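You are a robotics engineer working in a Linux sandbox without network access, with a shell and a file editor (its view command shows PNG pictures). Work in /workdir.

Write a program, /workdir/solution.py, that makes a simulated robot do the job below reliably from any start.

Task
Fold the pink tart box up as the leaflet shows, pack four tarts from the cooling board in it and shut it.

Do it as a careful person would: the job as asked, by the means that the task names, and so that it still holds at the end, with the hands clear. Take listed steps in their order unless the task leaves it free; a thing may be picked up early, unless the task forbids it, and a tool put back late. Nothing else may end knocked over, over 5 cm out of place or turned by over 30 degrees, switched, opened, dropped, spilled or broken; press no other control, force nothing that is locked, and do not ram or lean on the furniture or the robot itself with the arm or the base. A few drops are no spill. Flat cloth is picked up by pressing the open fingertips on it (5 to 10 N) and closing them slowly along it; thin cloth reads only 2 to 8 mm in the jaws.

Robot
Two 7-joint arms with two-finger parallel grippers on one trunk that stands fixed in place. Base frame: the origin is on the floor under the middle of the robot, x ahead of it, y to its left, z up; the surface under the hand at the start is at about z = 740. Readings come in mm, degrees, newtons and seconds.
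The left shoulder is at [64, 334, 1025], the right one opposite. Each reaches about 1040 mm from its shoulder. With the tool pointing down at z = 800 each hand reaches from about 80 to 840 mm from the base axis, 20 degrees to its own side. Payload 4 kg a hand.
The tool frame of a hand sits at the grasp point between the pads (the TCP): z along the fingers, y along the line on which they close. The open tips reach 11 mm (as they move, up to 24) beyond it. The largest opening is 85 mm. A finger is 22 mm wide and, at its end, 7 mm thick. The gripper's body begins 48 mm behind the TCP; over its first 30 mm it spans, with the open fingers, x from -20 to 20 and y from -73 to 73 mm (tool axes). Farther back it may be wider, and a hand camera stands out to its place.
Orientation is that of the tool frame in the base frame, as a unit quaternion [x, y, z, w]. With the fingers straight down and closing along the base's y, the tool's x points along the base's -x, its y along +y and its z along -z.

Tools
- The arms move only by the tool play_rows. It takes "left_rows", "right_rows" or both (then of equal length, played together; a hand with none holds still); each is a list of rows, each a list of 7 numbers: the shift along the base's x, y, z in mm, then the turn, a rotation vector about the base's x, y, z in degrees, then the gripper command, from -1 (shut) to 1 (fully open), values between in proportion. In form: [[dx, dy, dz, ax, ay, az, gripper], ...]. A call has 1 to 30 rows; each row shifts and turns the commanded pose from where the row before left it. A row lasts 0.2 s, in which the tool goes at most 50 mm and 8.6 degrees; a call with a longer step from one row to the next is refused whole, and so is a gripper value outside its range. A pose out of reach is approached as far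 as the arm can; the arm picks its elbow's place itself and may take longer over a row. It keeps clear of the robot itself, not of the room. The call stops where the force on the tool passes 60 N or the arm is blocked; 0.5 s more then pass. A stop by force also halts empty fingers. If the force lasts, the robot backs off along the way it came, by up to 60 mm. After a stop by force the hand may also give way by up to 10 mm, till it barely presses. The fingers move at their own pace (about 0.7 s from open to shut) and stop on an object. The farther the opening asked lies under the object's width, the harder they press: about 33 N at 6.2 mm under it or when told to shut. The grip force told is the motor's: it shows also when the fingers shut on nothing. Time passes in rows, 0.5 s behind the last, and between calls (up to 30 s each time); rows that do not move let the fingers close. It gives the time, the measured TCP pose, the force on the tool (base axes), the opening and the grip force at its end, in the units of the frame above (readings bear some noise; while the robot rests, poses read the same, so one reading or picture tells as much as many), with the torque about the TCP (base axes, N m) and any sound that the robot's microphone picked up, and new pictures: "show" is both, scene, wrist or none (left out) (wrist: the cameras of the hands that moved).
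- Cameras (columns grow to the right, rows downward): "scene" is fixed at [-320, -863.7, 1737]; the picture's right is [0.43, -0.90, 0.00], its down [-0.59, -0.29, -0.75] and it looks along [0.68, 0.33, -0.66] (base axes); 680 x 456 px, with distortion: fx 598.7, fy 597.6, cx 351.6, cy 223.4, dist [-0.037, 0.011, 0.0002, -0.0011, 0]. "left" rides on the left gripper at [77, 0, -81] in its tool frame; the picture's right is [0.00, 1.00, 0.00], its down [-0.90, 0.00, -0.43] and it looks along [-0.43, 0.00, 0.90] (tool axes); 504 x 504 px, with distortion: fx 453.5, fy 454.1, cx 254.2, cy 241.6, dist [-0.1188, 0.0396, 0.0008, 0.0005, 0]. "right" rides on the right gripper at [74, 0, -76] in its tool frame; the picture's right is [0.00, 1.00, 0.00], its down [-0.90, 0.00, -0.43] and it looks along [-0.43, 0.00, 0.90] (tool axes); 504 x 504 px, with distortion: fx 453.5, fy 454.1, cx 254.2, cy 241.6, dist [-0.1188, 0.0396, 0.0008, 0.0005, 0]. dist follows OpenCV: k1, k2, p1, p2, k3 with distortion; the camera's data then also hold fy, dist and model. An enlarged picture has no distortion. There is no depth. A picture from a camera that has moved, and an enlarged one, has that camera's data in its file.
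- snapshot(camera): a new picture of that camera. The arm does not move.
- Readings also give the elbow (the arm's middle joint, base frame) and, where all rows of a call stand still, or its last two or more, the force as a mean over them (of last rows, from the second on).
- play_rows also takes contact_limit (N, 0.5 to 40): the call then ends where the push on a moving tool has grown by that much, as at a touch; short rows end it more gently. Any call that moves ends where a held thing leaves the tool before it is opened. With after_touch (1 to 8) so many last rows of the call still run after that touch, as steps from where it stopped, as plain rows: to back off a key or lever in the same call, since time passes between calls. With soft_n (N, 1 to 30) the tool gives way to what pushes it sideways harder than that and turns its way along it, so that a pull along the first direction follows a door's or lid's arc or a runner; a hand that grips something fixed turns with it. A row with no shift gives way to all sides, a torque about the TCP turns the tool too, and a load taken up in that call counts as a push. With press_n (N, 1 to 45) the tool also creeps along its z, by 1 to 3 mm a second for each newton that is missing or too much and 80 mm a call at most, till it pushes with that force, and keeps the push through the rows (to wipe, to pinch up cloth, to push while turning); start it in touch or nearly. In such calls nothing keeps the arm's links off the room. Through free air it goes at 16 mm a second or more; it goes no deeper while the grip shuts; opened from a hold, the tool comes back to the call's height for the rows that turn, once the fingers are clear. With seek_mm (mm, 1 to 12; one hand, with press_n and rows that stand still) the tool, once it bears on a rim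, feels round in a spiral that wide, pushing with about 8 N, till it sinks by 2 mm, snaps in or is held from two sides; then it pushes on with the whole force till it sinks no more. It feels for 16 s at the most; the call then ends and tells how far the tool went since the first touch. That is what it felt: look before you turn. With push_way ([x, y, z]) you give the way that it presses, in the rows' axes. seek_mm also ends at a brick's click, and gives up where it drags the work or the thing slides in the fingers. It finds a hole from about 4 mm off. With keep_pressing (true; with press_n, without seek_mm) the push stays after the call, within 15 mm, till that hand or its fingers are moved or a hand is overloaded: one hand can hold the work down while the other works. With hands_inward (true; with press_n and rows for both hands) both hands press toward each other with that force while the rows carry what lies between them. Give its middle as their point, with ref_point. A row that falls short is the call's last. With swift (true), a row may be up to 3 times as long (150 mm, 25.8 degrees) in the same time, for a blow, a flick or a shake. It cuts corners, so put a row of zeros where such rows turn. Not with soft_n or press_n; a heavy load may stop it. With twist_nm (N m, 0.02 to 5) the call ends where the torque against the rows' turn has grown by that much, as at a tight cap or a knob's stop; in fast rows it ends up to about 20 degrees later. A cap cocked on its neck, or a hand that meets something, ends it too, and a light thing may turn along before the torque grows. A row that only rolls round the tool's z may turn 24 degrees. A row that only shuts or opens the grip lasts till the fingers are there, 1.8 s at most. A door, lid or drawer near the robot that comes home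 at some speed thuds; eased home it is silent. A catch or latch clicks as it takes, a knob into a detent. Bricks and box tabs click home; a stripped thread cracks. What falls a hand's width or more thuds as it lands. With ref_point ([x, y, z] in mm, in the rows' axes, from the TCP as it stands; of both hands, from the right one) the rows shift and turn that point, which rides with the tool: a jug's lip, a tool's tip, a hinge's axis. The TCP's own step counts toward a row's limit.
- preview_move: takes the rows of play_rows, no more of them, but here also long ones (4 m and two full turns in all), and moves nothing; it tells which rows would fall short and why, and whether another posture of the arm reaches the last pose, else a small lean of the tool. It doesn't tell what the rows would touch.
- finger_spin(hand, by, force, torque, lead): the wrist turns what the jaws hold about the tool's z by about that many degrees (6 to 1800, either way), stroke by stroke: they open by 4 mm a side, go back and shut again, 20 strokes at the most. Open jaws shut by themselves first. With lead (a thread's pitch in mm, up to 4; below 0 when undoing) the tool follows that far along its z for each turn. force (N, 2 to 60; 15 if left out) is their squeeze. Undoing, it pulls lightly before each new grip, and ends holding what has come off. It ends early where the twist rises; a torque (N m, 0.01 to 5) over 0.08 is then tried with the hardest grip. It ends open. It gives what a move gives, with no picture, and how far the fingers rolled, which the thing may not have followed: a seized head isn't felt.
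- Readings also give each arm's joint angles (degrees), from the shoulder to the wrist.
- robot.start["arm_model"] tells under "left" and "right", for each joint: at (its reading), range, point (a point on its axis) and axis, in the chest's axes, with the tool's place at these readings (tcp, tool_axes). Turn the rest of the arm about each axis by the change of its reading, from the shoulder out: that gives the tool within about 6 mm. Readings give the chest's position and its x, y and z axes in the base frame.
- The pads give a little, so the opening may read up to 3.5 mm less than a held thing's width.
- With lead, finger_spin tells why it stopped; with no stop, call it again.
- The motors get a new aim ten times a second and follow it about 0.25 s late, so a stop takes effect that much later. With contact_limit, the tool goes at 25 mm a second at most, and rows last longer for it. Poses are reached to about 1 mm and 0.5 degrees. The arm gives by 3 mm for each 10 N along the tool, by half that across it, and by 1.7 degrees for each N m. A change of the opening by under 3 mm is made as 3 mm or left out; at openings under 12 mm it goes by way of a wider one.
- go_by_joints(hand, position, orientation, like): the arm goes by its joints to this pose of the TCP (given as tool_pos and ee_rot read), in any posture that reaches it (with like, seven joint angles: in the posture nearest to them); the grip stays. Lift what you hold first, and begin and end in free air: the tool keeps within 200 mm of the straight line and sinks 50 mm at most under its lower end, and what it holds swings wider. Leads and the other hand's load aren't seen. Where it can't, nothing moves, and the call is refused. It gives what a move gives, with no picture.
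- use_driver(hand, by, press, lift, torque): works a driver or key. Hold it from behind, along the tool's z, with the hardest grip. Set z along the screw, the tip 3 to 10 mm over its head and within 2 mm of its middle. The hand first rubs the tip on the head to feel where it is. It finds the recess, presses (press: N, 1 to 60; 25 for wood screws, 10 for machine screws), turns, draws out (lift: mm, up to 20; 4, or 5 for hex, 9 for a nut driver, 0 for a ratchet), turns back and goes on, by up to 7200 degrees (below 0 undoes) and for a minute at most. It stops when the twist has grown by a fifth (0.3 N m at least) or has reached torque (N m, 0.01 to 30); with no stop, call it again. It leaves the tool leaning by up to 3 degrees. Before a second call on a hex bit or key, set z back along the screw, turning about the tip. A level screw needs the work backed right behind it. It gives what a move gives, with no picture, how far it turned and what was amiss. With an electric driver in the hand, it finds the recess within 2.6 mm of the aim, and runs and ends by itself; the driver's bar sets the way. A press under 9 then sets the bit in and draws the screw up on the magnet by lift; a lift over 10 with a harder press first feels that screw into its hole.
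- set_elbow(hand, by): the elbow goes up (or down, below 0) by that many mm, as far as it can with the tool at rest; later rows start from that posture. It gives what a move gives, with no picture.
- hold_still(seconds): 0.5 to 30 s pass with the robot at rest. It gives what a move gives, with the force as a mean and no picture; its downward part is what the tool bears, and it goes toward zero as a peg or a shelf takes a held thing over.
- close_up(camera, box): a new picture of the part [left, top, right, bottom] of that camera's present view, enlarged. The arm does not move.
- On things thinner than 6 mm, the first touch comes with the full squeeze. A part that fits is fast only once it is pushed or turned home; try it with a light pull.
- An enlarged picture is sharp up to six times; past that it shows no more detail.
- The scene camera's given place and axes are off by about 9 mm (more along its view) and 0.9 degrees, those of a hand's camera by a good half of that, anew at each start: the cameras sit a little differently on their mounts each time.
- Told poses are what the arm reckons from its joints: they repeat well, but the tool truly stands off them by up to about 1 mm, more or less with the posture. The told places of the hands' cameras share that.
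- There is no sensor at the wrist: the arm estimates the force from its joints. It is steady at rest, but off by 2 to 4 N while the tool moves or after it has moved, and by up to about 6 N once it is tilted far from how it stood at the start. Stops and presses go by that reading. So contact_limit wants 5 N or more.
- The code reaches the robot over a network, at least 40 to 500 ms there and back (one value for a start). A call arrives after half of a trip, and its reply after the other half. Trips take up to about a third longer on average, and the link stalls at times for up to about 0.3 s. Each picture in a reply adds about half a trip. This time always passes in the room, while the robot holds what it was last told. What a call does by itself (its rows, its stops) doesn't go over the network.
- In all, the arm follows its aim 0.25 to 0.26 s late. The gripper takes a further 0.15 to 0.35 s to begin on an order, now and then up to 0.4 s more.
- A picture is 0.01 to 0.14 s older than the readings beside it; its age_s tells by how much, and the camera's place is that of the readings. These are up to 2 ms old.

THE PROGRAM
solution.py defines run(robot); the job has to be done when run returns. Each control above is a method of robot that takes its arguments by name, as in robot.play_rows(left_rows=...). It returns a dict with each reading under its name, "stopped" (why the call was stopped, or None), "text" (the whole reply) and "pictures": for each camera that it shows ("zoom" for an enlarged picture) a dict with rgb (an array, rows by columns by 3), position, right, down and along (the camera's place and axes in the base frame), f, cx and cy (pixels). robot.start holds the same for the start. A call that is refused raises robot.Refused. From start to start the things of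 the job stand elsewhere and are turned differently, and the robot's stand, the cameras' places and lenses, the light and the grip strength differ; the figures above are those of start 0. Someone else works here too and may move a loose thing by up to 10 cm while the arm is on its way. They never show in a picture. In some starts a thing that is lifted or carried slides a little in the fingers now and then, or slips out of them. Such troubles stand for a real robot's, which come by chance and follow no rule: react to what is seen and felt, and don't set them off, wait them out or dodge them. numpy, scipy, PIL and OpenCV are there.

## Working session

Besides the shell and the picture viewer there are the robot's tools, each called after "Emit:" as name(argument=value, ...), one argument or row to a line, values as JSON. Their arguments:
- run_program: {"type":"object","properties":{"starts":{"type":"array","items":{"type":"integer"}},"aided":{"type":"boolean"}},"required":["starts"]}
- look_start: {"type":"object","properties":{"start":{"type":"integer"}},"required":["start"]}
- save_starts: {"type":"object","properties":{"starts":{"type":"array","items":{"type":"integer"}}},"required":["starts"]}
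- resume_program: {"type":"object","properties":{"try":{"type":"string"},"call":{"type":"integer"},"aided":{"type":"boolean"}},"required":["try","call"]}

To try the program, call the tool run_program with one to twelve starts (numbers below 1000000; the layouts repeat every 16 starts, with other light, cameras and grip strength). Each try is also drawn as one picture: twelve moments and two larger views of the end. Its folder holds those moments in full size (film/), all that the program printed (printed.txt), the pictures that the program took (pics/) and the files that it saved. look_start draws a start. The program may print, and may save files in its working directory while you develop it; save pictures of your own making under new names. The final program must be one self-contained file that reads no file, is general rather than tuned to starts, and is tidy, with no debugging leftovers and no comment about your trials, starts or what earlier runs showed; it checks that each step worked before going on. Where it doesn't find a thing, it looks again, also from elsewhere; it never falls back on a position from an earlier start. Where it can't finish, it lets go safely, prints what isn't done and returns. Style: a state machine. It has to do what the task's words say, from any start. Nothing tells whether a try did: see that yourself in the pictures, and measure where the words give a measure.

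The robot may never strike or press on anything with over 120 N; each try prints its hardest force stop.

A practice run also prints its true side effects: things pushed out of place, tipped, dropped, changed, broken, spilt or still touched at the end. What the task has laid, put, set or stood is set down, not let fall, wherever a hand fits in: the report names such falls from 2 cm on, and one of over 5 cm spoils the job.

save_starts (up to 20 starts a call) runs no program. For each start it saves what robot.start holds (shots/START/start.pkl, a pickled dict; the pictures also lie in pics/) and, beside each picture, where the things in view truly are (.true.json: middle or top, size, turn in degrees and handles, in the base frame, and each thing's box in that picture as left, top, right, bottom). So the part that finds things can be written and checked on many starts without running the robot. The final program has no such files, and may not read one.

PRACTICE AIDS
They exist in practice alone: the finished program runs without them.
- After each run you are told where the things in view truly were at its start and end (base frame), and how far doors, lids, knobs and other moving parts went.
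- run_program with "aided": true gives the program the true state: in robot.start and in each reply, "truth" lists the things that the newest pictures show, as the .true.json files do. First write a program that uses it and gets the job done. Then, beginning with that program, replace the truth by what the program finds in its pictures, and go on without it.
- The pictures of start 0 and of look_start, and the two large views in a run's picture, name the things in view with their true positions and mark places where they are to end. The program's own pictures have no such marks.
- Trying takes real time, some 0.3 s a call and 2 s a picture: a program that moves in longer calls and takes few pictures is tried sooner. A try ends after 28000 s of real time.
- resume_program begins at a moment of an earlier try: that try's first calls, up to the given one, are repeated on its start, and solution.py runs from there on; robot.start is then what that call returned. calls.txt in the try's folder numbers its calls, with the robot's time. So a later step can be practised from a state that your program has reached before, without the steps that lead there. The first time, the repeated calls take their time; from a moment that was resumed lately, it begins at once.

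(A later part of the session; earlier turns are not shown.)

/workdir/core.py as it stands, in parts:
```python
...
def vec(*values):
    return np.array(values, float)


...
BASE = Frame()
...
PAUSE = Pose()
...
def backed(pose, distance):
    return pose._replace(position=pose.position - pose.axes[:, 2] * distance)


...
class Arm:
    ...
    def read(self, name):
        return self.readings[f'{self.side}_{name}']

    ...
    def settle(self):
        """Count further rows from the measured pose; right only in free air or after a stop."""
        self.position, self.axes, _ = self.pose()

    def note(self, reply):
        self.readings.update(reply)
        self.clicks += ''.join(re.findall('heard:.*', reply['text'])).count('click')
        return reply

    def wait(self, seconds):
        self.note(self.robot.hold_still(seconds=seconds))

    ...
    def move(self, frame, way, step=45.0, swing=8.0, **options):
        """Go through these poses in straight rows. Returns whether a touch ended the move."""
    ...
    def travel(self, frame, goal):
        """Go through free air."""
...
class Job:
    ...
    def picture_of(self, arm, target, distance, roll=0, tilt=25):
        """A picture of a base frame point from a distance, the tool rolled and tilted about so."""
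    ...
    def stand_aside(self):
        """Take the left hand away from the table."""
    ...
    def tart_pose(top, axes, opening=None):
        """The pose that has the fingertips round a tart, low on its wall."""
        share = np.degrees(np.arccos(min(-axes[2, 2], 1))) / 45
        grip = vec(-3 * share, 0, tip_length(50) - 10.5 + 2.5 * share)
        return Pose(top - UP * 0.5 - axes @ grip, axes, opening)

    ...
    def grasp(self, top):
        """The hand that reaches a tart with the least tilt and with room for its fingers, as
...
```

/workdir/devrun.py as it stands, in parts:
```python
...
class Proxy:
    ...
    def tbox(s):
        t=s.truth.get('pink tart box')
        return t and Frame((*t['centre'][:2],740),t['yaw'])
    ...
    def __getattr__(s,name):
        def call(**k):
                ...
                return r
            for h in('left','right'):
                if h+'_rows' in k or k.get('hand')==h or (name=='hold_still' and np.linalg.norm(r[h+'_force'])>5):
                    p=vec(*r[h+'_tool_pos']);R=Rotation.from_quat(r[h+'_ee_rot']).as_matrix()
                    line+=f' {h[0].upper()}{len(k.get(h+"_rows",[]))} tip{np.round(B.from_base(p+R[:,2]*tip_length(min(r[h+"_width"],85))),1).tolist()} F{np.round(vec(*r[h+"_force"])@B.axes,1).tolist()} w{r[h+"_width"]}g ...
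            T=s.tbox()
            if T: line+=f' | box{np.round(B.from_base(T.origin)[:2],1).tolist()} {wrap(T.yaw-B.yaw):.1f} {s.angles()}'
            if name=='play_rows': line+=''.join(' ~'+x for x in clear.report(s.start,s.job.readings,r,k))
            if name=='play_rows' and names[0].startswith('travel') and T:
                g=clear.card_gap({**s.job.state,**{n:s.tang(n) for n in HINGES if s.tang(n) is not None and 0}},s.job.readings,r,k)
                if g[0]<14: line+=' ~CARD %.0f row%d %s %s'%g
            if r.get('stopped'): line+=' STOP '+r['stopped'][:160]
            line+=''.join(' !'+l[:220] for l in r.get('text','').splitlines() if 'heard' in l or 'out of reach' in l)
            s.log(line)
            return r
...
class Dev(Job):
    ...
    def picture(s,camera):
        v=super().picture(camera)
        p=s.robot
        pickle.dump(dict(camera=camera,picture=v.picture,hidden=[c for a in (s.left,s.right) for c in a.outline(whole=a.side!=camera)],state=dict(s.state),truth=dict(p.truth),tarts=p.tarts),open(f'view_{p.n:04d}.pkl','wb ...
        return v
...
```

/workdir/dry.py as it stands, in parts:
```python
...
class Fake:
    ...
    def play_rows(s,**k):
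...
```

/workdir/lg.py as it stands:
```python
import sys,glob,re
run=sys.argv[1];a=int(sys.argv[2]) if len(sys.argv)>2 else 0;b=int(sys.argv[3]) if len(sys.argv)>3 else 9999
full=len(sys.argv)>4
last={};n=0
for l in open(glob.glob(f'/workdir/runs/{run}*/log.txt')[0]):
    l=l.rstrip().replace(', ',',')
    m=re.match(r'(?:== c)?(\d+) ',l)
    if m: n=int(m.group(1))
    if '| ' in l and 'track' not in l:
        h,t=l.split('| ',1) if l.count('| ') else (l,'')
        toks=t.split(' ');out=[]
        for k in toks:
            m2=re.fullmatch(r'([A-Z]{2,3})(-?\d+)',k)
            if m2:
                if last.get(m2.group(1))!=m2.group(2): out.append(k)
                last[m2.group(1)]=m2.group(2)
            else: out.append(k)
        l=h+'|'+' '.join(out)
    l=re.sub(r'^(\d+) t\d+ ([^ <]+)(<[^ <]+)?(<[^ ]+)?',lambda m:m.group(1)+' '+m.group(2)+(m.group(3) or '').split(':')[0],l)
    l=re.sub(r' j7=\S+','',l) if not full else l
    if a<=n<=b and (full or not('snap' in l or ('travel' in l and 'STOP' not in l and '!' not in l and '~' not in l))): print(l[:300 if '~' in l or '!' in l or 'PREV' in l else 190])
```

Emit:
resume_program(
  try="072_start39",
  call=282,
  aided=true,
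)

```text
start 39: the program ran to its end; ended at 1071 s after 272 calls; force stops 0; side effects: none; picture: runs/076_start39/film.png
truly, at the start (base frame, mm): pink tart box middle [636.0, -464.0, 741.0], turned 134.0 degrees; tart middle [897.0, -195.0, 759.0], turned 99.0 degrees; pink tart box inside top [635.0, -465.0, 743.0], turned 134.0 degrees; tart middle [733.0, -220.0, 759.0], turned 173.0 degrees; tart middle [815.0, -207.0, 759.0], turned 136.0 degrees; tart middle [651.0, -232.0, 759.0], turned -150.0 degrees; pink tart box back wall middle [561.0, -536.0, 741.0], turned to -0.0 degrees (shut 90.0, open 0.0); pink tart box right back ear middle [494.0, -465.0, 741.0], turned to 0.0 degrees (shut 90.0, open 0.0); pink tart box right side middle [568.0, -393.0, 741.0], turned to 0.0 degrees (shut 90.0, open 0.0); pink tart box left back ear middle [630.0, -606.0, 741.0], turned to 0.0 degrees (shut 90.0, open 0.0); pink tart box lid middle [491.0, -604.0, 741.0], turned to 0.0 degrees (shut 90.0, open 0.0); pink tart box left side middle [704.0, -535.0, 741.0], turned to 0.0 degrees (shut 90.0, open 0.0); pink tart box right lid wing middle [427.0, -542.0, 741.0], turned to 0.0 degrees (shut 90.0, open 0.0); pink tart box left lid wing middle [550.0, -669.0, 741.0], turned to 0.0 degrees (shut 90.0, open 0.0); pink tart box front wall middle [710.0, -393.0, 741.0], turned to -0.0 degrees (shut 90.0, open 0.0); pink tart box right front ear middle [644.0, -321.0, 741.0], turned to -0.0 degrees (shut 90.0, open 0.0)
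truly, at the end (base frame, mm): pink tart box middle [485.0, -421.0, 741.0], turned 135.0 degrees; pink tart box inside top [484.0, -422.0, 743.0], turned 135.0 degrees; pink tart box right side middle [431.0, -367.0, 763.0], turned to 90.2 degrees (shut 90.0, open 0.0); pink tart box right lid wing middle [431.0, -374.0, 767.0], turned to 93.7 degrees (shut 90.0, open 0.0); pink tart box wall top middle [540.0, -366.0, 785.0], turned to 84.4 degrees (shut 90.0, open 0.0); pink tart box lid flap middle [534.0, -371.0, 765.0], turned to 85.7 degrees (shut 90.0, open 0.0); pink tart box inner wall middle [538.0, -368.0, 764.0], turned to 94.6 degrees (shut 90.0, open 0.0); pink tart box front wall middle [543.0, -363.0, 763.0], turned to 89.3 degrees (shut 90.0, open 0.0); pink tart box lid middle [480.0, -426.0, 783.0], turned to 93.8 degrees (shut 90.0, open 0.0); pink tart box right back ear middle [393.0, -440.0, 763.0], turned to 89.4 degrees (shut 90.0, open 0.0); crate end middle [322.0, -767.0, 810.0], turned -135.0 degrees; pink tart box back wall middle [426.0, -480.0, 763.0], turned to 87.1 degrees (shut 90.0, open 0.0); crate end middle [296.0, -793.0, 810.0], turned -135.0 degrees; pink tart box left back ear middle [466.0, -513.0, 763.0], turned to 89.4 degrees (shut 90.0, open 0.0); pink tart box left lid wing middle [531.0, -474.0, 767.0], turned to 95.9 degrees (shut 90.0, open 0.0); pink tart box left side middle [539.0, -475.0, 763.0], turned to 90.3 degrees (shut 90.0, open 0.0)
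truly, parts that move: pink tart box back wall turns from 90 (shut) to 0 (open) degrees: -0 at the start, -0 to 90.6 on the way, 87.1 at the end; pink tart box right back ear turns from 90 (shut) to 0 (open) degrees: 0 at the start, 0 to 91.2 on the way, 89.4 at the end; pink tart box right side turns from 90 (shut) to 0 (open) degrees: 0 at the start, 0 to 90.4 on the way, 90.2 at the end; pink tart box left back ear turns from 90 (shut) to 0 (open) degrees: 0 at the start, 0 to 91.7 on the way, 89.4 at the end; pink tart box lid turns from 90 (shut) to 0 (open) degrees: 0 at the start, -1.7 to 93.8 on the way, 93.8 at the end; pink tart box left side turns from 90 (shut) to 0 (open) degrees: 0 at the start, 0 to 90.4 on the way, 90.3 at the end; pink tart box right lid wing turns from 90 (shut) to 0 (open) degrees: 0 at the start, 0 to 158.8 on the way, 93.7 at the end; pink tart box left lid wing turns from 90 (shut) to 0 (open) degrees: 0 at the start, 0 to 96.7 on the way, 95.9 at the end
c454 pick_tart: the tart is not in the fingers
end c554 t1071 real 274s err[-0.9, -1.8, 0.9] -0.2 WT80/84 LID91/94 LBE92/89 | FW89 WT84 IW95 BW87 LID94 FL86 LS90 LBE89 LFE90 LW96 RS90 RBE89 RFE90 RW94
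```

```bash
cd /workdir && for a in "072_start32 400 407" "072_start37 364 369" "072_start43 392 397" "076_start39 450 455"; do echo "## $a"; python lg.py $a | cut -c1-175 | grep -v "snap\|^==" | sed 's/|box[^A-Za-z]*//' ; done
```

```text
## 072_start32 400 407
401 touches:721<pick_tart R1 tip[-313.6,-336.6,24.3] F[3.0,-0.6,0.0] w69.9g0.0 
402 pick_tart:1701 R3 tip[-315.9,-339.0,20.6] F[3.3,-0.1,1.3] w46.5g1.9 
403 carry:1442<pick_tart R4 tip[-315.6,-339.2,44.4] F[1.4,1.4,-1.1] w46.5g2.3 
405 carry:1442<place_tart R16 tip[-129.4,-139.4,44.5] F[1.0,-2.4,-0.4] w45.3g0.1 STOP stopped in row 15 (right hand): the held thing left the tool; the com
406 carry:1442<place_tart R2 tip[-115.4,-122.6,44.9] F[1.1,0.1,-0.5] w45.3g0.1 
FAILURE place_tart the tart is not in the fingers
407 rise:807<withdraw L2 tip[180.9,-72.0,191.5] F[-0.7,-1.0,-0.1] w85.2g0.0 
## 072_start37 364 369
364 pick_tart:1695 R3 tip[-218.1,-219.2,51.2] F[0.1,0.1,-1.0] w70.4g0.0 
366 touches:721<pick_tart R1 tip[-218.2,-218.6,20.7] F[-0.9,0.7,-0.2] w70.4g0.1 
367 pick_tart:1701 R3 tip[-219.1,-219.8,16.2] F[-1.1,0.4,-0.2] w47.2g0.8 STOP stopped in row 3 (right hand): the held thing left the tool; the commanded pose
368 carry:1442<pick_tart R4 tip[-219.2,-220.4,40.2] F[-0.6,0.2,-0.9] w45.6g0.1 
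FAILURE pick_tart the tart is not in the fingers
369 rise:807<withdraw L2 tip[181.8,-70.7,191.6] F[2.8,0.3,-0.6] w85.3g0.1 
## 072_start43 392 397
392 pick_tart:1695 R3 tip[-308.3,-194.8,50.7] F[0.2,-1.3,1.4] w70.0g0.1 
394 touches:721<pick_tart R1 tip[-308.0,-194.6,21.2] F[2.3,-0.5,2.1] w70.0g0.0 
395 pick_tart:1701 R3 tip[-309.1,-196.0,17.3] F[1.1,0.1,0.7] w46.8g1.5 STOP stopped in row 3 (right hand): the held thing left the tool; the commanded pose
396 carry:1442<pick_tart R4 tip[-308.9,-195.4,40.4] F[1.6,0.5,0.1] w46.4g0.0 STOP stopped in row 4 (right hand): the held thing left the tool; the commande
FAILURE pick_tart the tart is not in the fingers
397 rise:807<withdraw L2 tip[183.0,-70.2,191.5] F[-2.1,0.2,-0.3] w84.8g0.1 
## 076_start39 450 455
451 touches:721<pick_tart R1 tip[-175.9,-457.2,21.8] F[0.1,-1.2,0.7] w70.0g0.2 
452 pick_tart:1702 R3 tip[-177.4,-459.2,17.7] F[0.1,-0.6,2.0] w46.4g9.1 
453 carry:1443<pick_tart R4 tip[-178.0,-459.1,36.9] F[0.7,-0.6,-0.1] w45.5g0.0 STOP stopped in row 3 (right hand): the held thing left the tool; the command
454 carry:1443<pick_tart R1 tip[-177.0,-459.2,41.4] F[0.6,-0.1,0.2] w45.5g0.2 
FAILURE pick_tart the tart is not in the fingers
455 rise:807<withdraw L2 tip[182.1,-70.6,191.2] F[2.0,2.0,-0.5] w84.7g0.0 
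```

```bash
cd /workdir && cat > grips.py <<'E'
import glob,re,sys
for f in sorted(sum([glob.glob(f'runs/{g}_start*/log.txt') for g in sys.argv[1:]],[])):
    L=open(f).read().splitlines();out=[]
    for i,l in enumerate(L):
        if re.match(r'\d+ t\d+ touches:\d+<pick_tart',l) and 'STOP' not in l:
            seq=[]
            for m in L[i+1:i+22]:
                if m.startswith('FAIL'): seq.append('FAIL');break
                if 'check_box' in m or 'set_down' in m: break
                g=re.search(r' ([LR])\d+ tip.*? w([\d.]+)g([\d.]+)',m)
                if g and 'rise' not in m: seq.append((g[1] if not seq else '')+f'{float(g[2]):.0f}/{float(g[3]):.0f}'+('!' if 'left the tool' in m else ''))
            out.append(' '.join(seq))
    print(f.split('/')[1],' | '.join(out))
E
python grips.py 066 072 076
```

```text
066_start16 R46/2 46/2 46/3 46/3 46/2 | R46/3 46/3 46/3 46/2 46/3 | R46/2 46/2 46/2 46/2 46/3 | R46/3 46/2 46/3 46/3 46/3
066_start17 R47/2 46/2 46/2 46/2 46/1 | R47/3 47/2 47/2 47/2 47/3 | R47/2 47/2 47/2 47/2 47/2 | R47/2 47/2 47/2 47/2 47/1
066_start20 R47/2 47/2 47/2 47/2 47/2 | R47/2 47/2 47/2 47/2 47/2 | R47/3 47/2 47/2 47/3 47/2 | R47/2 47/2 47/2 47/2 47/2
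066_start21 R47/3 47/2 47/2 47/2 47/2 | R47/2 47/2 47/2 47/2 47/2 | R47/2 47/2 47/2 47/2 47/2 | R47/2 46/2 46/2 46/1 46/2
066_start22 
066_start23 R46/3 46/3 46/2 46/2 46/2 | R44/4 44/3 44/4 44/4 44/4 | R47/2 46/3 46/3 46/2 46/3 | R45/3 45/3 45/3 45/3 45/3
066_start25 R56/0! 47/2 47/2 47/2 47/2 | R47/2 46/3 46/2 46/3 46/2 | R50/18! 46/2 46/2 46/2 46/2 | R47/2 47/2 47/2 47/2 47/2
066_start30 
066_start34 L46/2 46/2 46/2 46/3 46/2 | L46/3 46/3 46/2 46/2 46/3 | L47/3 47/2 47/2 47/2 47/3 | L46/3 46/2 46/2 46/2 46/2
066_start42 R42/12! 46/1 46/2 46/2 46/2 | R45/4 44/3 44/4 44/4 44/4 | R44/4 44/4 44/4 44/4 44/4 | R47/2! 46/2 46/2 46/1 46/1
066_start45 R47/2 47/2 47/2 47/2 47/2 | R46/2 46/2 46/2 46/2 46/2 | R45/22 46/2! 46/2 46/2 46/2 46/2 | R46/2 46/0! FAIL | R46/1 46/1 46/1 46/1 46/1
066_start47 L47/3 47/2 47/2 47/2 47/2 | L46/3 46/2 46/2 46/2 46/2 | L46/2 46/2 46/1 46/2 46/2 | L39/9 47/0! 46/0 FAIL | L46/1 46/1 46/1 46/1 46/1
072_start32 R47/2 47/2 47/2 47/2 47/2 | R47/3 47/2 47/2 47/2 47/2 | R46/2 46/2 45/0! 45/0 FAIL | R47/3 46/2 46/2 46/2 46/2 | R46/2 47/2 47/2 47/3 47/2
072_start33 R47/2 47/2 47/2 47/2 47/2 | R46/2 46/2 46/2 46/2 46/2 | R46/2 46/3 46/2 46/3 46/2 | R47/2 46/2 46/2 46/2 46/2
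072_start35 R46/1! 46/1! 46/1 46/2 46/1 46/2 | R46/3 46/2 46/2 46/2 46/3 | R46/2 46/3 46/3 46/3 46/2 | R46/2 46/2 46/2 46/2 46/2
072_start36 R47/3 47/2 47/2 47/2 47/2 | R47/2 47/2 47/2 47/2 47/2 | R47/2 47/2 47/3 47/2 47/2 | R47/3 47/2 47/2 47/2 47/2
072_start37 R44/4 44/4 44/4 44/4 44/5 | R47/1! 46/0 FAIL | R46/1 46/1 46/1 46/2 46/1 | R46/1! 46/1 46/1 46/1 46/1 | R45/4 44/3 44/3 44/3 44/4
072_start38 R47/2 46/2 46/2 46/2 47/2 | R47/3 46/2 46/2 46/2 46/3 | R50/10! 47/2 47/2 47/2 47/2 | R46/3 46/2 46/2 46/2 46/2
072_start39 
072_start40 R47/3 47/2 47/2 47/2 47/2 | R46/2 46/2 46/2 46/1 46/2 | R45/3 45/3 45/3 45/3 45/3 | R47/3 46/2 46/2 46/2 46/2
072_start41 R47/2 47/2 47/2 47/2 47/2 | R46/3 46/2 46/2 46/2 46/3 | R46/2 46/2 46/3 46/2 46/2 | R47/2 47/2 47/2 47/2 47/2
072_start43 R47/3 47/2 47/2 47/2 47/2 | R47/3 46/2 46/2 46/2 46/2 | R47/2! 46/0! FAIL | R46/1 46/1 46/1 46/1 46/1 | R47/3 46/2 46/2 46/2 46/2
072_start44 R48/2 47/2 47/2 47/2 47/2 | R46/2 46/2 46/2 46/2 46/2 | R47/3 47/2 47/2 47/2 47/2 | R47/2 46/2 46/2 46/2 46/2
072_start46 R46/2 46/2 46/2 46/2 46/2 | R47/3 47/2 47/2 47/3 47/2 | R46/2 46/2 46/2 46/1 46/2 | R47/3 47/2 47/2 47/3 47/2
076_start39 R46/2 46/2 46/2 46/2 46/2 | R47/2 46/2 47/3 46/2 46/3 | R46/9 46/0! 46/0 FAIL | R47/2 47/2 47/2 47/2 47/2 | R47/3 47/2 47/2 47/2 47/2
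```

```bash
cd /workdir; cat > solution.py <<'E'
import sys;sys.path.insert(0,'/workdir')
from devrun import *
def run(robot):
    p=Proxy(robot);j=Dev(p);p.job=j
    j.stand_aside();j.picture('scene');T=p.tbox();j.state.update(x=T.origin[0],y=T.origin[1],yaw=T.yaw)
    j.picture_of(j.right,np.mean([t['centre'] for t in p.tarts],0),450)
    j.tarts=[vec(*t['centre'][:2],766.5) for t in p.tarts];arm=j.right
    def rd(): return f"{arm.read('width'):.1f}/{arm.read('finger_force'):.0f}"
    def mv(way):
        rows=[[0]*6+[w/42.6-1] for w in way];r=arm.note(p.play_rows(right_rows=rows));arm.opening=way[-1]
        return rd()+('!' if r['stopped'] else '')
    procs=[[[45.5]*3],[[55],[52],[48.8],[45.5]*3],[[55,52,48.8,45.5,45.5,45.5]],[[55],[45.5]]]
    for top,proc in zip(j.tarts,procs):
        _,a,axes=j.grasp(top)
        pose=j.tart_pose(top,axes,70);arm.travel(BASE,backed(pose,70));arm.move(BASE,[pose,PAUSE],step=10)
        print(proc);out=[]
        for k in range(12):
            s=' '.join(mv(w) for w in proc[:]);s=' '.join(s.split()[-2:]);arm.wait(0.5);s+='>'+rd();out.append(s);mv([70,70])
        print(' | '.join(out))
        arm.settle();arm.move(BASE,[backed(pose,70)])
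E
```

```text
(no output)
```

Emit:
run_program(
  starts=[37,43],
  aided=true,
)

```text
start 37: the program crashed; ended at 15 s after 6 calls; force stops 0; side effects: none; picture: runs/077_start37/film.png
truly, at the start (base frame, mm): pink tart box middle [600.0, -334.0, 741.0], turned 124.0 degrees; tart middle [875.0, -315.0, 759.0], turned 29.0 degrees; pink tart box inside top [599.0, -335.0, 743.0], turned 124.0 degrees; tart middle [834.0, -242.0, 759.0], turned 66.0 degrees; tart middle [794.0, -170.0, 759.0], turned 103.0 degrees; tart middle [753.0, -98.0, 759.0], turned 140.0 degrees; pink tart box left lid wing middle [480.0, -522.0, 741.0], turned to 0.0 degrees (shut 90.0, open 0.0); pink tart box left back ear middle [570.0, -473.0, 741.0], turned to 0.0 degrees (shut 90.0, open 0.0); pink tart box lid middle [433.0, -447.0, 741.0], turned to 0.0 degrees (shut 90.0, open 0.0); tart box leaflet middle [741.0, -587.0, 873.0], turned -142.0 degrees; pink tart box back wall middle [514.0, -392.0, 741.0], turned to -0.0 degrees (shut 90.0, open 0.0); pink tart box lid flap middle [356.0, -499.0, 741.0], turned to 0.0 degrees (shut 90.0, open 0.0); crate end middle [322.0, -696.0, 810.0], turned -135.0 degrees; pink tart box left side middle [655.0, -416.0, 741.0], turned to 0.0 degrees (shut 90.0, open 0.0); pink tart box right lid wing middle [381.0, -375.0, 741.0], turned to 0.0 degrees (shut 90.0, open 0.0); crate end middle [296.0, -723.0, 810.0], turned -135.0 degrees
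truly, at the end (base frame, mm): pink tart box middle [600.0, -334.0, 741.0], turned 124.0 degrees; tart middle [875.0, -315.0, 759.0], turned 29.0 degrees; pink tart box inside top [599.0, -335.0, 743.0], turned 124.0 degrees; tart middle [834.0, -242.0, 759.0], turned 66.0 degrees; tart middle [794.0, -170.0, 759.0], turned 103.0 degrees; tart middle [753.0, -98.0, 759.0], turned 140.0 degrees; pink tart box left front ear middle [742.0, -357.0, 741.0], turned to -0.0 degrees (shut 90.0, open 0.0); cooling board middle [814.0, -206.0, 745.0], turned 29.0 degrees; pink tart box inner wall middle [726.0, -249.0, 741.0], turned to 0.0 degrees (shut 90.0, open 0.0); pink tart box wall top middle [706.0, -263.0, 741.0], turned to 0.0 degrees (shut 90.0, open 0.0); pink tart box front wall middle [686.0, -277.0, 741.0], turned to -0.0 degrees (shut 90.0, open 0.0); pink tart box left side middle [655.0, -416.0, 741.0], turned to 0.0 degrees (shut 90.0, open 0.0); pink tart box right front ear middle [632.0, -194.0, 741.0], turned to -0.0 degrees (shut 90.0, open 0.0); tart box leaflet middle [741.0, -587.0, 873.0], turned -142.0 degrees; pink tart box right side middle [545.0, -253.0, 741.0], turned to 0.0 degrees (shut 90.0, open 0.0); pink tart box left back ear middle [570.0, -473.0, 741.0], turned to 0.0 degrees (shut 90.0, open 0.0)
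truly, parts that move: pink tart box left lid wing turns from 90 (shut) to 0 (open) degrees: 0 at the start, 0 to 0 on the way, 0 at the end; pink tart box left back ear turns from 90 (shut) to 0 (open) degrees: 0 at the start, 0 to 0 on the way, 0 at the end; pink tart box lid turns from 90 (shut) to 0 (open) degrees: 0 at the start, 0 to 0 on the way, 0 at the end; pink tart box back wall turns from 90 (shut) to 0 (open) degrees: -0 at the start, -0 to -0 on the way, -0 at the end; pink tart box lid flap turns from 90 (shut) to 0 (open) degrees: 0 at the start, 0 to 0 on the way, 0 at the end; pink tart box left side turns from 90 (shut) to 0 (open) degrees: 0 at the start, 0 to 0 on the way, 0 at the end; pink tart box right lid wing turns from 90 (shut) to 0 (open) degrees: 0 at the start, 0 to 0 on the way, 0 at the end; pink tart box inner wall turns from 90 (shut) to 0 (open) degrees: 0 at the start, 0 to 0 on the way, 0 at the end
Traceback (most recent call last):
  File "solution.py", line 15, in run
    pose=j.tart_pose(top,axes,70);arm.travel(BASE,backed(pose,70));arm.move(BASE,[pose,PAUSE],step=10)
                                                                   ~~~~~~~~^^^^^^^^^^^^^^^^^^^^^^^^^^^
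  File "/workdir/core.py", line 702, in move
    reply = self.note(self.robot.play_rows(**rows, **options))
                      ~~~~~~~~~~~~~~~~~~~~^^^^^^^^^^^^^^^^^^^
  File "/workdir/devrun.py", line 32, in call
    if name=='play_rows' and len(k)==1 and names[0].split(':')[0] in SPLIT and len(next(iter(k.values())))>4:
                                           ~~~~~^^^
IndexError: list index out of range

start 43: the program crashed; ended at 18 s after 6 calls; force stops 0; side effects: none; picture: runs/077_start43/film.png
truly, at the start (base frame, mm): pink tart box middle [570.0, -336.0, 741.0], turned 132.0 degrees; tart middle [784.0, -108.0, 759.0], turned -164.0 degrees; pink tart box inside top [569.0, -338.0, 743.0], turned 132.0 degrees; tart middle [806.0, -188.0, 759.0], turned -127.0 degrees; tart middle [828.0, -268.0, 759.0], turned -90.0 degrees; tart middle [851.0, -348.0, 759.0], turned -53.0 degrees; pink tart box back wall middle [493.0, -405.0, 741.0], turned to -0.0 degrees (shut 90.0, open 0.0); pink tart box lid middle [420.0, -470.0, 741.0], turned to 0.0 degrees (shut 90.0, open 0.0); pink tart box right back ear middle [429.0, -332.0, 741.0], turned to 0.0 degrees (shut 90.0, open 0.0); pink tart box right lid wing middle [359.0, -406.0, 741.0], turned to 0.0 degrees (shut 90.0, open 0.0); pink tart box left back ear middle [559.0, -478.0, 741.0], turned to 0.0 degrees (shut 90.0, open 0.0); pink tart box left lid wing middle [477.0, -538.0, 741.0], turned to 0.0 degrees (shut 90.0, open 0.0); pink tart box lid flap middle [350.0, -533.0, 741.0], turned to 0.0 degrees (shut 90.0, open 0.0); pink tart box right side middle [505.0, -263.0, 741.0], turned to 0.0 degrees (shut 90.0, open 0.0); pink tart box left side middle [636.0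, -410.0, 741.0], turned to 0.0 degrees (shut 90.0, open 0.0); pink tart box front wall middle [648.0, -268.0, 741.0], turned to -0.0 degrees (shut 90.0, open 0.0)
truly, at the end (base frame, mm): pink tart box middle [570.0, -336.0, 741.0], turned 132.0 degrees; tart middle [784.0, -108.0, 759.0], turned -164.0 degrees; pink tart box inside top [569.0, -338.0, 743.0], turned 132.0 degrees; tart middle [806.0, -188.0, 759.0], turned -127.0 degrees; tart middle [828.0, -268.0, 759.0], turned -90.0 degrees; tart middle [851.0, -348.0, 759.0], turned -53.0 degrees; cooling board middle [817.0, -229.0, 745.0], turned -164.0 degrees; pink tart box inner wall middle [684.0, -235.0, 741.0], turned to 0.0 degrees (shut 90.0, open 0.0); pink tart box wall top middle [666.0, -251.0, 741.0], turned to 0.0 degrees (shut 90.0, open 0.0); pink tart box front wall middle [648.0, -268.0, 741.0], turned to -0.0 degrees (shut 90.0, open 0.0); pink tart box right front ear middle [584.0, -193.0, 741.0], turned to -0.0 degrees (shut 90.0, open 0.0); spindle cap middle [735.0, 99.0, 748.0], turned -45.0 degrees; juice strainer middle [675.0, 152.0, 753.0], turned -45.0 degrees; pink tart box right side middle [505.0, -263.0, 741.0], turned to 0.0 degrees (shut 90.0, open 0.0); pink tart box left side middle [636.0, -410.0, 741.0], turned to 0.0 degrees (shut 90.0, open 0.0); press beam middle [856.0, 205.0, 749.0], turned 45.0 degrees
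truly, parts that move: pink tart box back wall turns from 90 (shut) to 0 (open) degrees: -0 at the start, -0 to -0 on the way, -0 at the end; pink tart box lid turns from 90 (shut) to 0 (open) degrees: 0 at the start, 0 to 0 on the way, 0 at the end; pink tart box right back ear turns from 90 (shut) to 0 (open) degrees: 0 at the start, 0 to 0 on the way, 0 at the end; pink tart box right lid wing turns from 90 (shut) to 0 (open) degrees: 0 at the start, 0 to 0 on the way, 0 at the end; pink tart box left back ear turns from 90 (shut) to 0 (open) degrees: 0 at the start, 0 to 0 on the way, 0 at the end; pink tart box left lid wing turns from 90 (shut) to 0 (open) degrees: 0 at the start, 0 to 0 on the way, 0 at the end; pink tart box lid flap turns from 90 (shut) to 0 (open) degrees: 0 at the start, 0 to 0 on the way, 0 at the end; pink tart box right side turns from 90 (shut) to 0 (open) degrees: 0 at the start, 0 to 0 on the way, 0 at the end
Traceback (most recent call last):
  File "solution.py", line 15, in run
    pose=j.tart_pose(top,axes,70);arm.travel(BASE,backed(pose,70));arm.move(BASE,[pose,PAUSE],step=10)
                                                                   ~~~~~~~~^^^^^^^^^^^^^^^^^^^^^^^^^^^
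  File "/workdir/core.py", line 702, in move
    reply = self.note(self.robot.play_rows(**rows, **options))
                      ~~~~~~~~~~~~~~~~~~~~^^^^^^^^^^^^^^^^^^^
  File "/workdir/devrun.py", line 32, in call
    if name=='play_rows' and len(k)==1 and names[0].split(':')[0] in SPLIT and len(next(iter(k.values())))>4:
                                           ~~~~~^^^
IndexError: list index out of range
```

```bash
cd /workdir && sed -i "s/and names\[0\].split(':')\[0\] in SPLIT/and names and names[0].split(':')[0] in SPLIT/; s/if name=='play_rows' and names\[0\].startswith/if name=='play_rows' and names and names[0].startswith/" devrun.py && grep -c "and names and" devrun.py
```

```text
2
```

Emit:
run_program(
  starts=[37],
  aided=true,
)

```text
start 37: the program ran to its end; ended at 302 s after 209 calls; force stops 0; side effects: tart broken; tart broken; picture: runs/078_start37/film.png
truly, at the start (base frame, mm): pink tart box middle [600.0, -334.0, 741.0], turned 124.0 degrees; tart middle [875.0, -315.0, 759.0], turned 29.0 degrees; pink tart box inside top [599.0, -335.0, 743.0], turned 124.0 degrees; tart middle [834.0, -242.0, 759.0], turned 66.0 degrees; tart middle [794.0, -170.0, 759.0], turned 103.0 degrees; tart middle [753.0, -98.0, 759.0], turned 140.0 degrees; pink tart box left lid wing middle [480.0, -522.0, 741.0], turned to 0.0 degrees (shut 90.0, open 0.0); pink tart box left back ear middle [570.0, -473.0, 741.0], turned to 0.0 degrees (shut 90.0, open 0.0); pink tart box lid middle [433.0, -447.0, 741.0], turned to 0.0 degrees (shut 90.0, open 0.0); tart box leaflet middle [741.0, -587.0, 873.0], turned -142.0 degrees; pink tart box back wall middle [514.0, -392.0, 741.0], turned to -0.0 degrees (shut 90.0, open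 0.0); pink tart box lid flap middle [356.0, -499.0, 741.0], turned to 0.0 degrees (shut 90.0, open 0.0); crate end middle [322.0, -696.0, 810.0], turned -135.0 degrees; pink tart box left side middle [655.0, -416.0, 741.0], turned to 0.0 degrees (shut 90.0, open 0.0); pink tart box right lid wing middle [381.0, -375.0, 741.0], turned to 0.0 degrees (shut 90.0, open 0.0); crate end middle [296.0, -723.0, 810.0], turned -135.0 degrees
truly, at the end (base frame, mm): pink tart box middle [600.0, -334.0, 741.0], turned 124.0 degrees; tart middle [883.0, -314.0, 759.0], turned 31.0 degrees; tart middle [842.0, -241.0, 759.0], turned 65.0 degrees; tart middle [797.0, -169.0, 759.0], turned 104.0 degrees; tart middle [755.0, -97.0, 759.0], turned 141.0 degrees; cooling board middle [814.0, -206.0, 745.0], turned 29.0 degrees; pink tart box right front ear middle [632.0, -194.0, 741.0], turned to -0.0 degrees (shut 90.0, open 0.0); pink tart box inner wall middle [726.0, -249.0, 741.0], turned to 0.0 degrees (shut 90.0, open 0.0); pink tart box wall top middle [706.0, -263.0, 741.0], turned to 0.0 degrees (shut 90.0, open 0.0); pink tart box front wall middle [686.0, -277.0, 741.0], turned to -0.0 degrees (shut 90.0, open 0.0); spindle cap middle [771.0, 134.0, 748.0], turned -45.0 degrees; pink tart box right side middle [545.0, -253.0, 741.0], turned to 0.0 degrees (shut 90.0, open 0.0); pink tart box left front ear middle [742.0, -357.0, 741.0], turned to -0.0 degrees (shut 90.0, open 0.0); juice strainer middle [711.0, 187.0, 753.0], turned -45.0 degrees; pink tart box left side middle [655.0, -416.0, 741.0], turned to 0.0 degrees (shut 90.0, open 0.0); pink tart box right back ear middle [460.0, -311.0, 741.0], turned to 0.0 degrees (shut 90.0, open 0.0)
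truly, parts that move: pink tart box left lid wing turns from 90 (shut) to 0 (open) degrees: 0 at the start, 0 to 0 on the way, 0 at the end; pink tart box left back ear turns from 90 (shut) to 0 (open) degrees: 0 at the start, 0 to 0 on the way, 0 at the end; pink tart box lid turns from 90 (shut) to 0 (open) degrees: 0 at the start, 0 to 0 on the way, 0 at the end; pink tart box back wall turns from 90 (shut) to 0 (open) degrees: -0 at the start, -0 to -0 on the way, -0 at the end; pink tart box lid flap turns from 90 (shut) to 0 (open) degrees: 0 at the start, 0 to 0 on the way, 0 at the end; pink tart box left side turns from 90 (shut) to 0 (open) degrees: 0 at the start, 0 to 0 on the way, 0 at the end; pink tart box right lid wing turns from 90 (shut) to 0 (open) degrees: 0 at the start, 0 to 0 on the way, 0 at the end; pink tart box inner wall turns from 90 (shut) to 0 (open) degrees: 0 at the start, 0 to 0 on the way, 0 at the end
[[45.5, 45.5, 45.5]]
46.3/3>46.3/3 | 45.2/4>45.2/4 | 46.1/1!>46.1/2 | 45.6/2>45.6/2 | 46.1/0!>46.1/1 | 45.2/1>45.2/2 | 46.3/1!>46.3/1 | 45.2/2>45.2/2 | 46.1/1!>46.1/1 | 46.1/1!>46.1/1 | 45.2/1>45.2/1 | 45.2/1>45.2/2
[[55], [52], [48.8], [45.5, 45.5, 45.5]]
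50.4/0! 47.2/0!>55.6/2 | 48.4/0 46.1/1!>46.1/1 | 48.9/0 44.0/2>44.0/3 | 48.4/0 46.1/0!>46.1/1 | 48.9/0 44.0/3>44.0/2 | 49.1/0 45.2/2>45.2/2 | 48.9/0 46.1/0!>46.1/1 | 48.9/1 44.0/2>44.0/2 | 48.4/0 44.4/2>44.4/2 | 48.9/0 47.2/1!>43.5/2 | 49.1/0 55.6/0!>46.8/0 | 48.9/0 46.1/0!>46.1/1
[[55, 52, 48.8, 45.5, 45.5, 45.5]]
45.6/4>45.6/4 | 45.6/3>45.6/3 | 45.6/3>45.6/4 | 45.2/4>45.2/3 | 47.2/1!>46.1/0 | 45.2/2>45.2/2 | 45.2/1>45.2/2 | 44.8/2>44.8/2 | 44.8/1!>44.8/1 | 45.2/1>45.2/3 | 45.2/1>45.2/1 | 45.2/2>45.2/1
[[55], [45.5]]
54.7/0 46.1/1!>46.1/1 | 54.7/0 45.2/2>44.8/1 | 55.6/0 45.2/2>45.2/1 | 54.7/0 45.2/2>45.2/2 | 54.7/0 41.2/22>46.1/1 | 54.7/0 44.8/2>44.8/1 | 55.6/0 45.2/2>44.8/2 | 54.7/0 44.8/2>44.8/1 | 55.2/0 46.1/1>46.1/2 | 55.6/0 46.1/0!>46.1/0 | 54.7/0 44.8/2>44.8/2 | 55.6/0 45.2/2>44.8/2
```

```bash
cd /workdir && wc -l src/*.py && cat solution.py && cat drv.py && grep -n "def \|^class " src/e_job.py
```

```text
  139 src/a_base.py
  375 src/b_sight.py
  306 src/c_arm.py
  140 src/d_push.py
  903 src/e_job.py
 1863 total
import sys;sys.path.insert(0,'/workdir')
from devrun import *
def run(robot):
    p=Proxy(robot);j=Dev(p);p.job=j
    j.stand_aside();j.picture('scene');T=p.tbox();j.state.update(x=T.origin[0],y=T.origin[1],yaw=T.yaw)
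    j.picture_of(j.right,np.mean([t['centre'] for t in p.tarts],0),450)
    j.tarts=[vec(*t['centre'][:2],766.5) for t in p.tarts];arm=j.right
    def rd(): return f"{arm.read('width'):.1f}/{arm.read('finger_force'):.0f}"
    def mv(way):
        rows=[[0]*6+[w/42.6-1] for w in way];r=arm.note(p.play_rows(right_rows=rows));arm.opening=way[-1]
        return rd()+('!' if r['stopped'] else '')
    procs=[[[45.5]*3],[[55],[52],[48.8],[45.5]*3],[[55,52,48.8,45.5,45.5,45.5]],[[55],[45.5]]]
    for top,proc in zip(j.tarts,procs):
        _,a,axes=j.grasp(top)
        pose=j.tart_pose(top,axes,70);arm.travel(BASE,backed(pose,70));arm.move(BASE,[pose,PAUSE],step=10)
        print(proc);out=[]
        for k in range(12):
            s=' '.join(mv(w) for w in proc[:]);s=' '.join(s.split()[-2:]);arm.wait(0.5);s+='>'+rd();out.append(s);mv([70,70])
        print(' | '.join(out))
        arm.settle();arm.move(BASE,[backed(pose,70)])
import sys;sys.path.insert(0,'/workdir')
from devrun import go
def run(robot): go(robot,quiet=True)
28:def nearest_to(rays):
35:def lid_front(lid):
42:def straddling(lid, ahead):
48:def pressing(lid, rise):
54:def mount_spreads(camera):
58:class Job:
61:    def __init__(self, robot):
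73:    def box(self):
78:    def picture(self, camera):
85:    def picture_of(self, arm, target, distance, roll=0, tilt=25):
89:        def pose(lean):
98:    def upright(self, points):
103:    def station(self, arm, y):
113:    def look(self, arm, y):
131:    def working_on(self, arm, y, *ranges):
138:    def calibrate_on(self, views, spread):
148:    def park(self, arm):
161:    def approach(self, arm, frame, way):
169:    def stand_aside(self):
179:    def edge_at(self, y):
184:    def placed_within(self, tolerance):
189:    def probe(self, frame, pose):
201:    def touch_table(self, frame, pose):
208:    def hold(self, arm, x, y, tilt, toward):
226:    def press_down(self, arm, spot):
247:    def overfold(self, arm, crease, axes, start, peak):
261:    def fold(self, name, arm, y, stroke, *also):
279:    def lift_from_below(self, arm, name, angle, peak):
297:    def lift_by_edge(self, arm, name, angle, peak):
306:        def stance(place):
310:        def at_edge(place, reach, z):
316:        def on_arc(place, degrees, squeeze, sink=0):
345:    def swing_ear(self, arm, name, angle, peak):
354:        def at(degrees, z):
368:    def raise_wall(self, name, seconds):
378:        def at(angle):
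392:    def lean_jaws(self, places, x, lean, most):
397:    def roll_inner_wall(self, lean):
407:    def pinch_inner_wall(self, lean):
412:        def pinching(z, gap, rock=0, opening=0):
428:    def seat_tabs(self):
439:    def tart_pose(top, axes, opening=None):
445:    def finger_room(self, top, axes):
453:    def grasp(self, top):
469:    def sight_tart(self, arm, top):
477:    def holding_at(self, top, axes):
481:    def carry(self, *way, step=20):
485:    def set_down(self, top, axes):
492:    def put_back(self):
499:    def see_held_tart(self):
513:    def find_box(self):
525:    def survey(self):
544:    def place_box(self):
567:    def calibrate(self):
578:    def fold_right_side(self):
584:    def fold_left_side(self):
590:    def fold_back_ears(self):
596:    def fold_front_ears(self):
608:    def roll_front(self):
630:    def fold_back_wall(self):
639:    def fold_lid(self):
657:    def fold_right_wing(self):
663:    def raise_lid(self):
672:    def check_box(self):
683:        def free_of(tops):
697:    def find_tart(self):
702:        def outside(view):
706:        def guesses():
721:    def pick_tart(self):
747:    def place_tart(self):
767:    def shut_lid(self):
784:        def pushing(back, lid):
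821:    def stow_box(self):
844:    def withdraw(self, arm):
856:    def make_room(self, arm):
862:    def recover(self):
878:    def step(self, state):
881:    def run(self, state='find_box'):
902:def run(robot):
```

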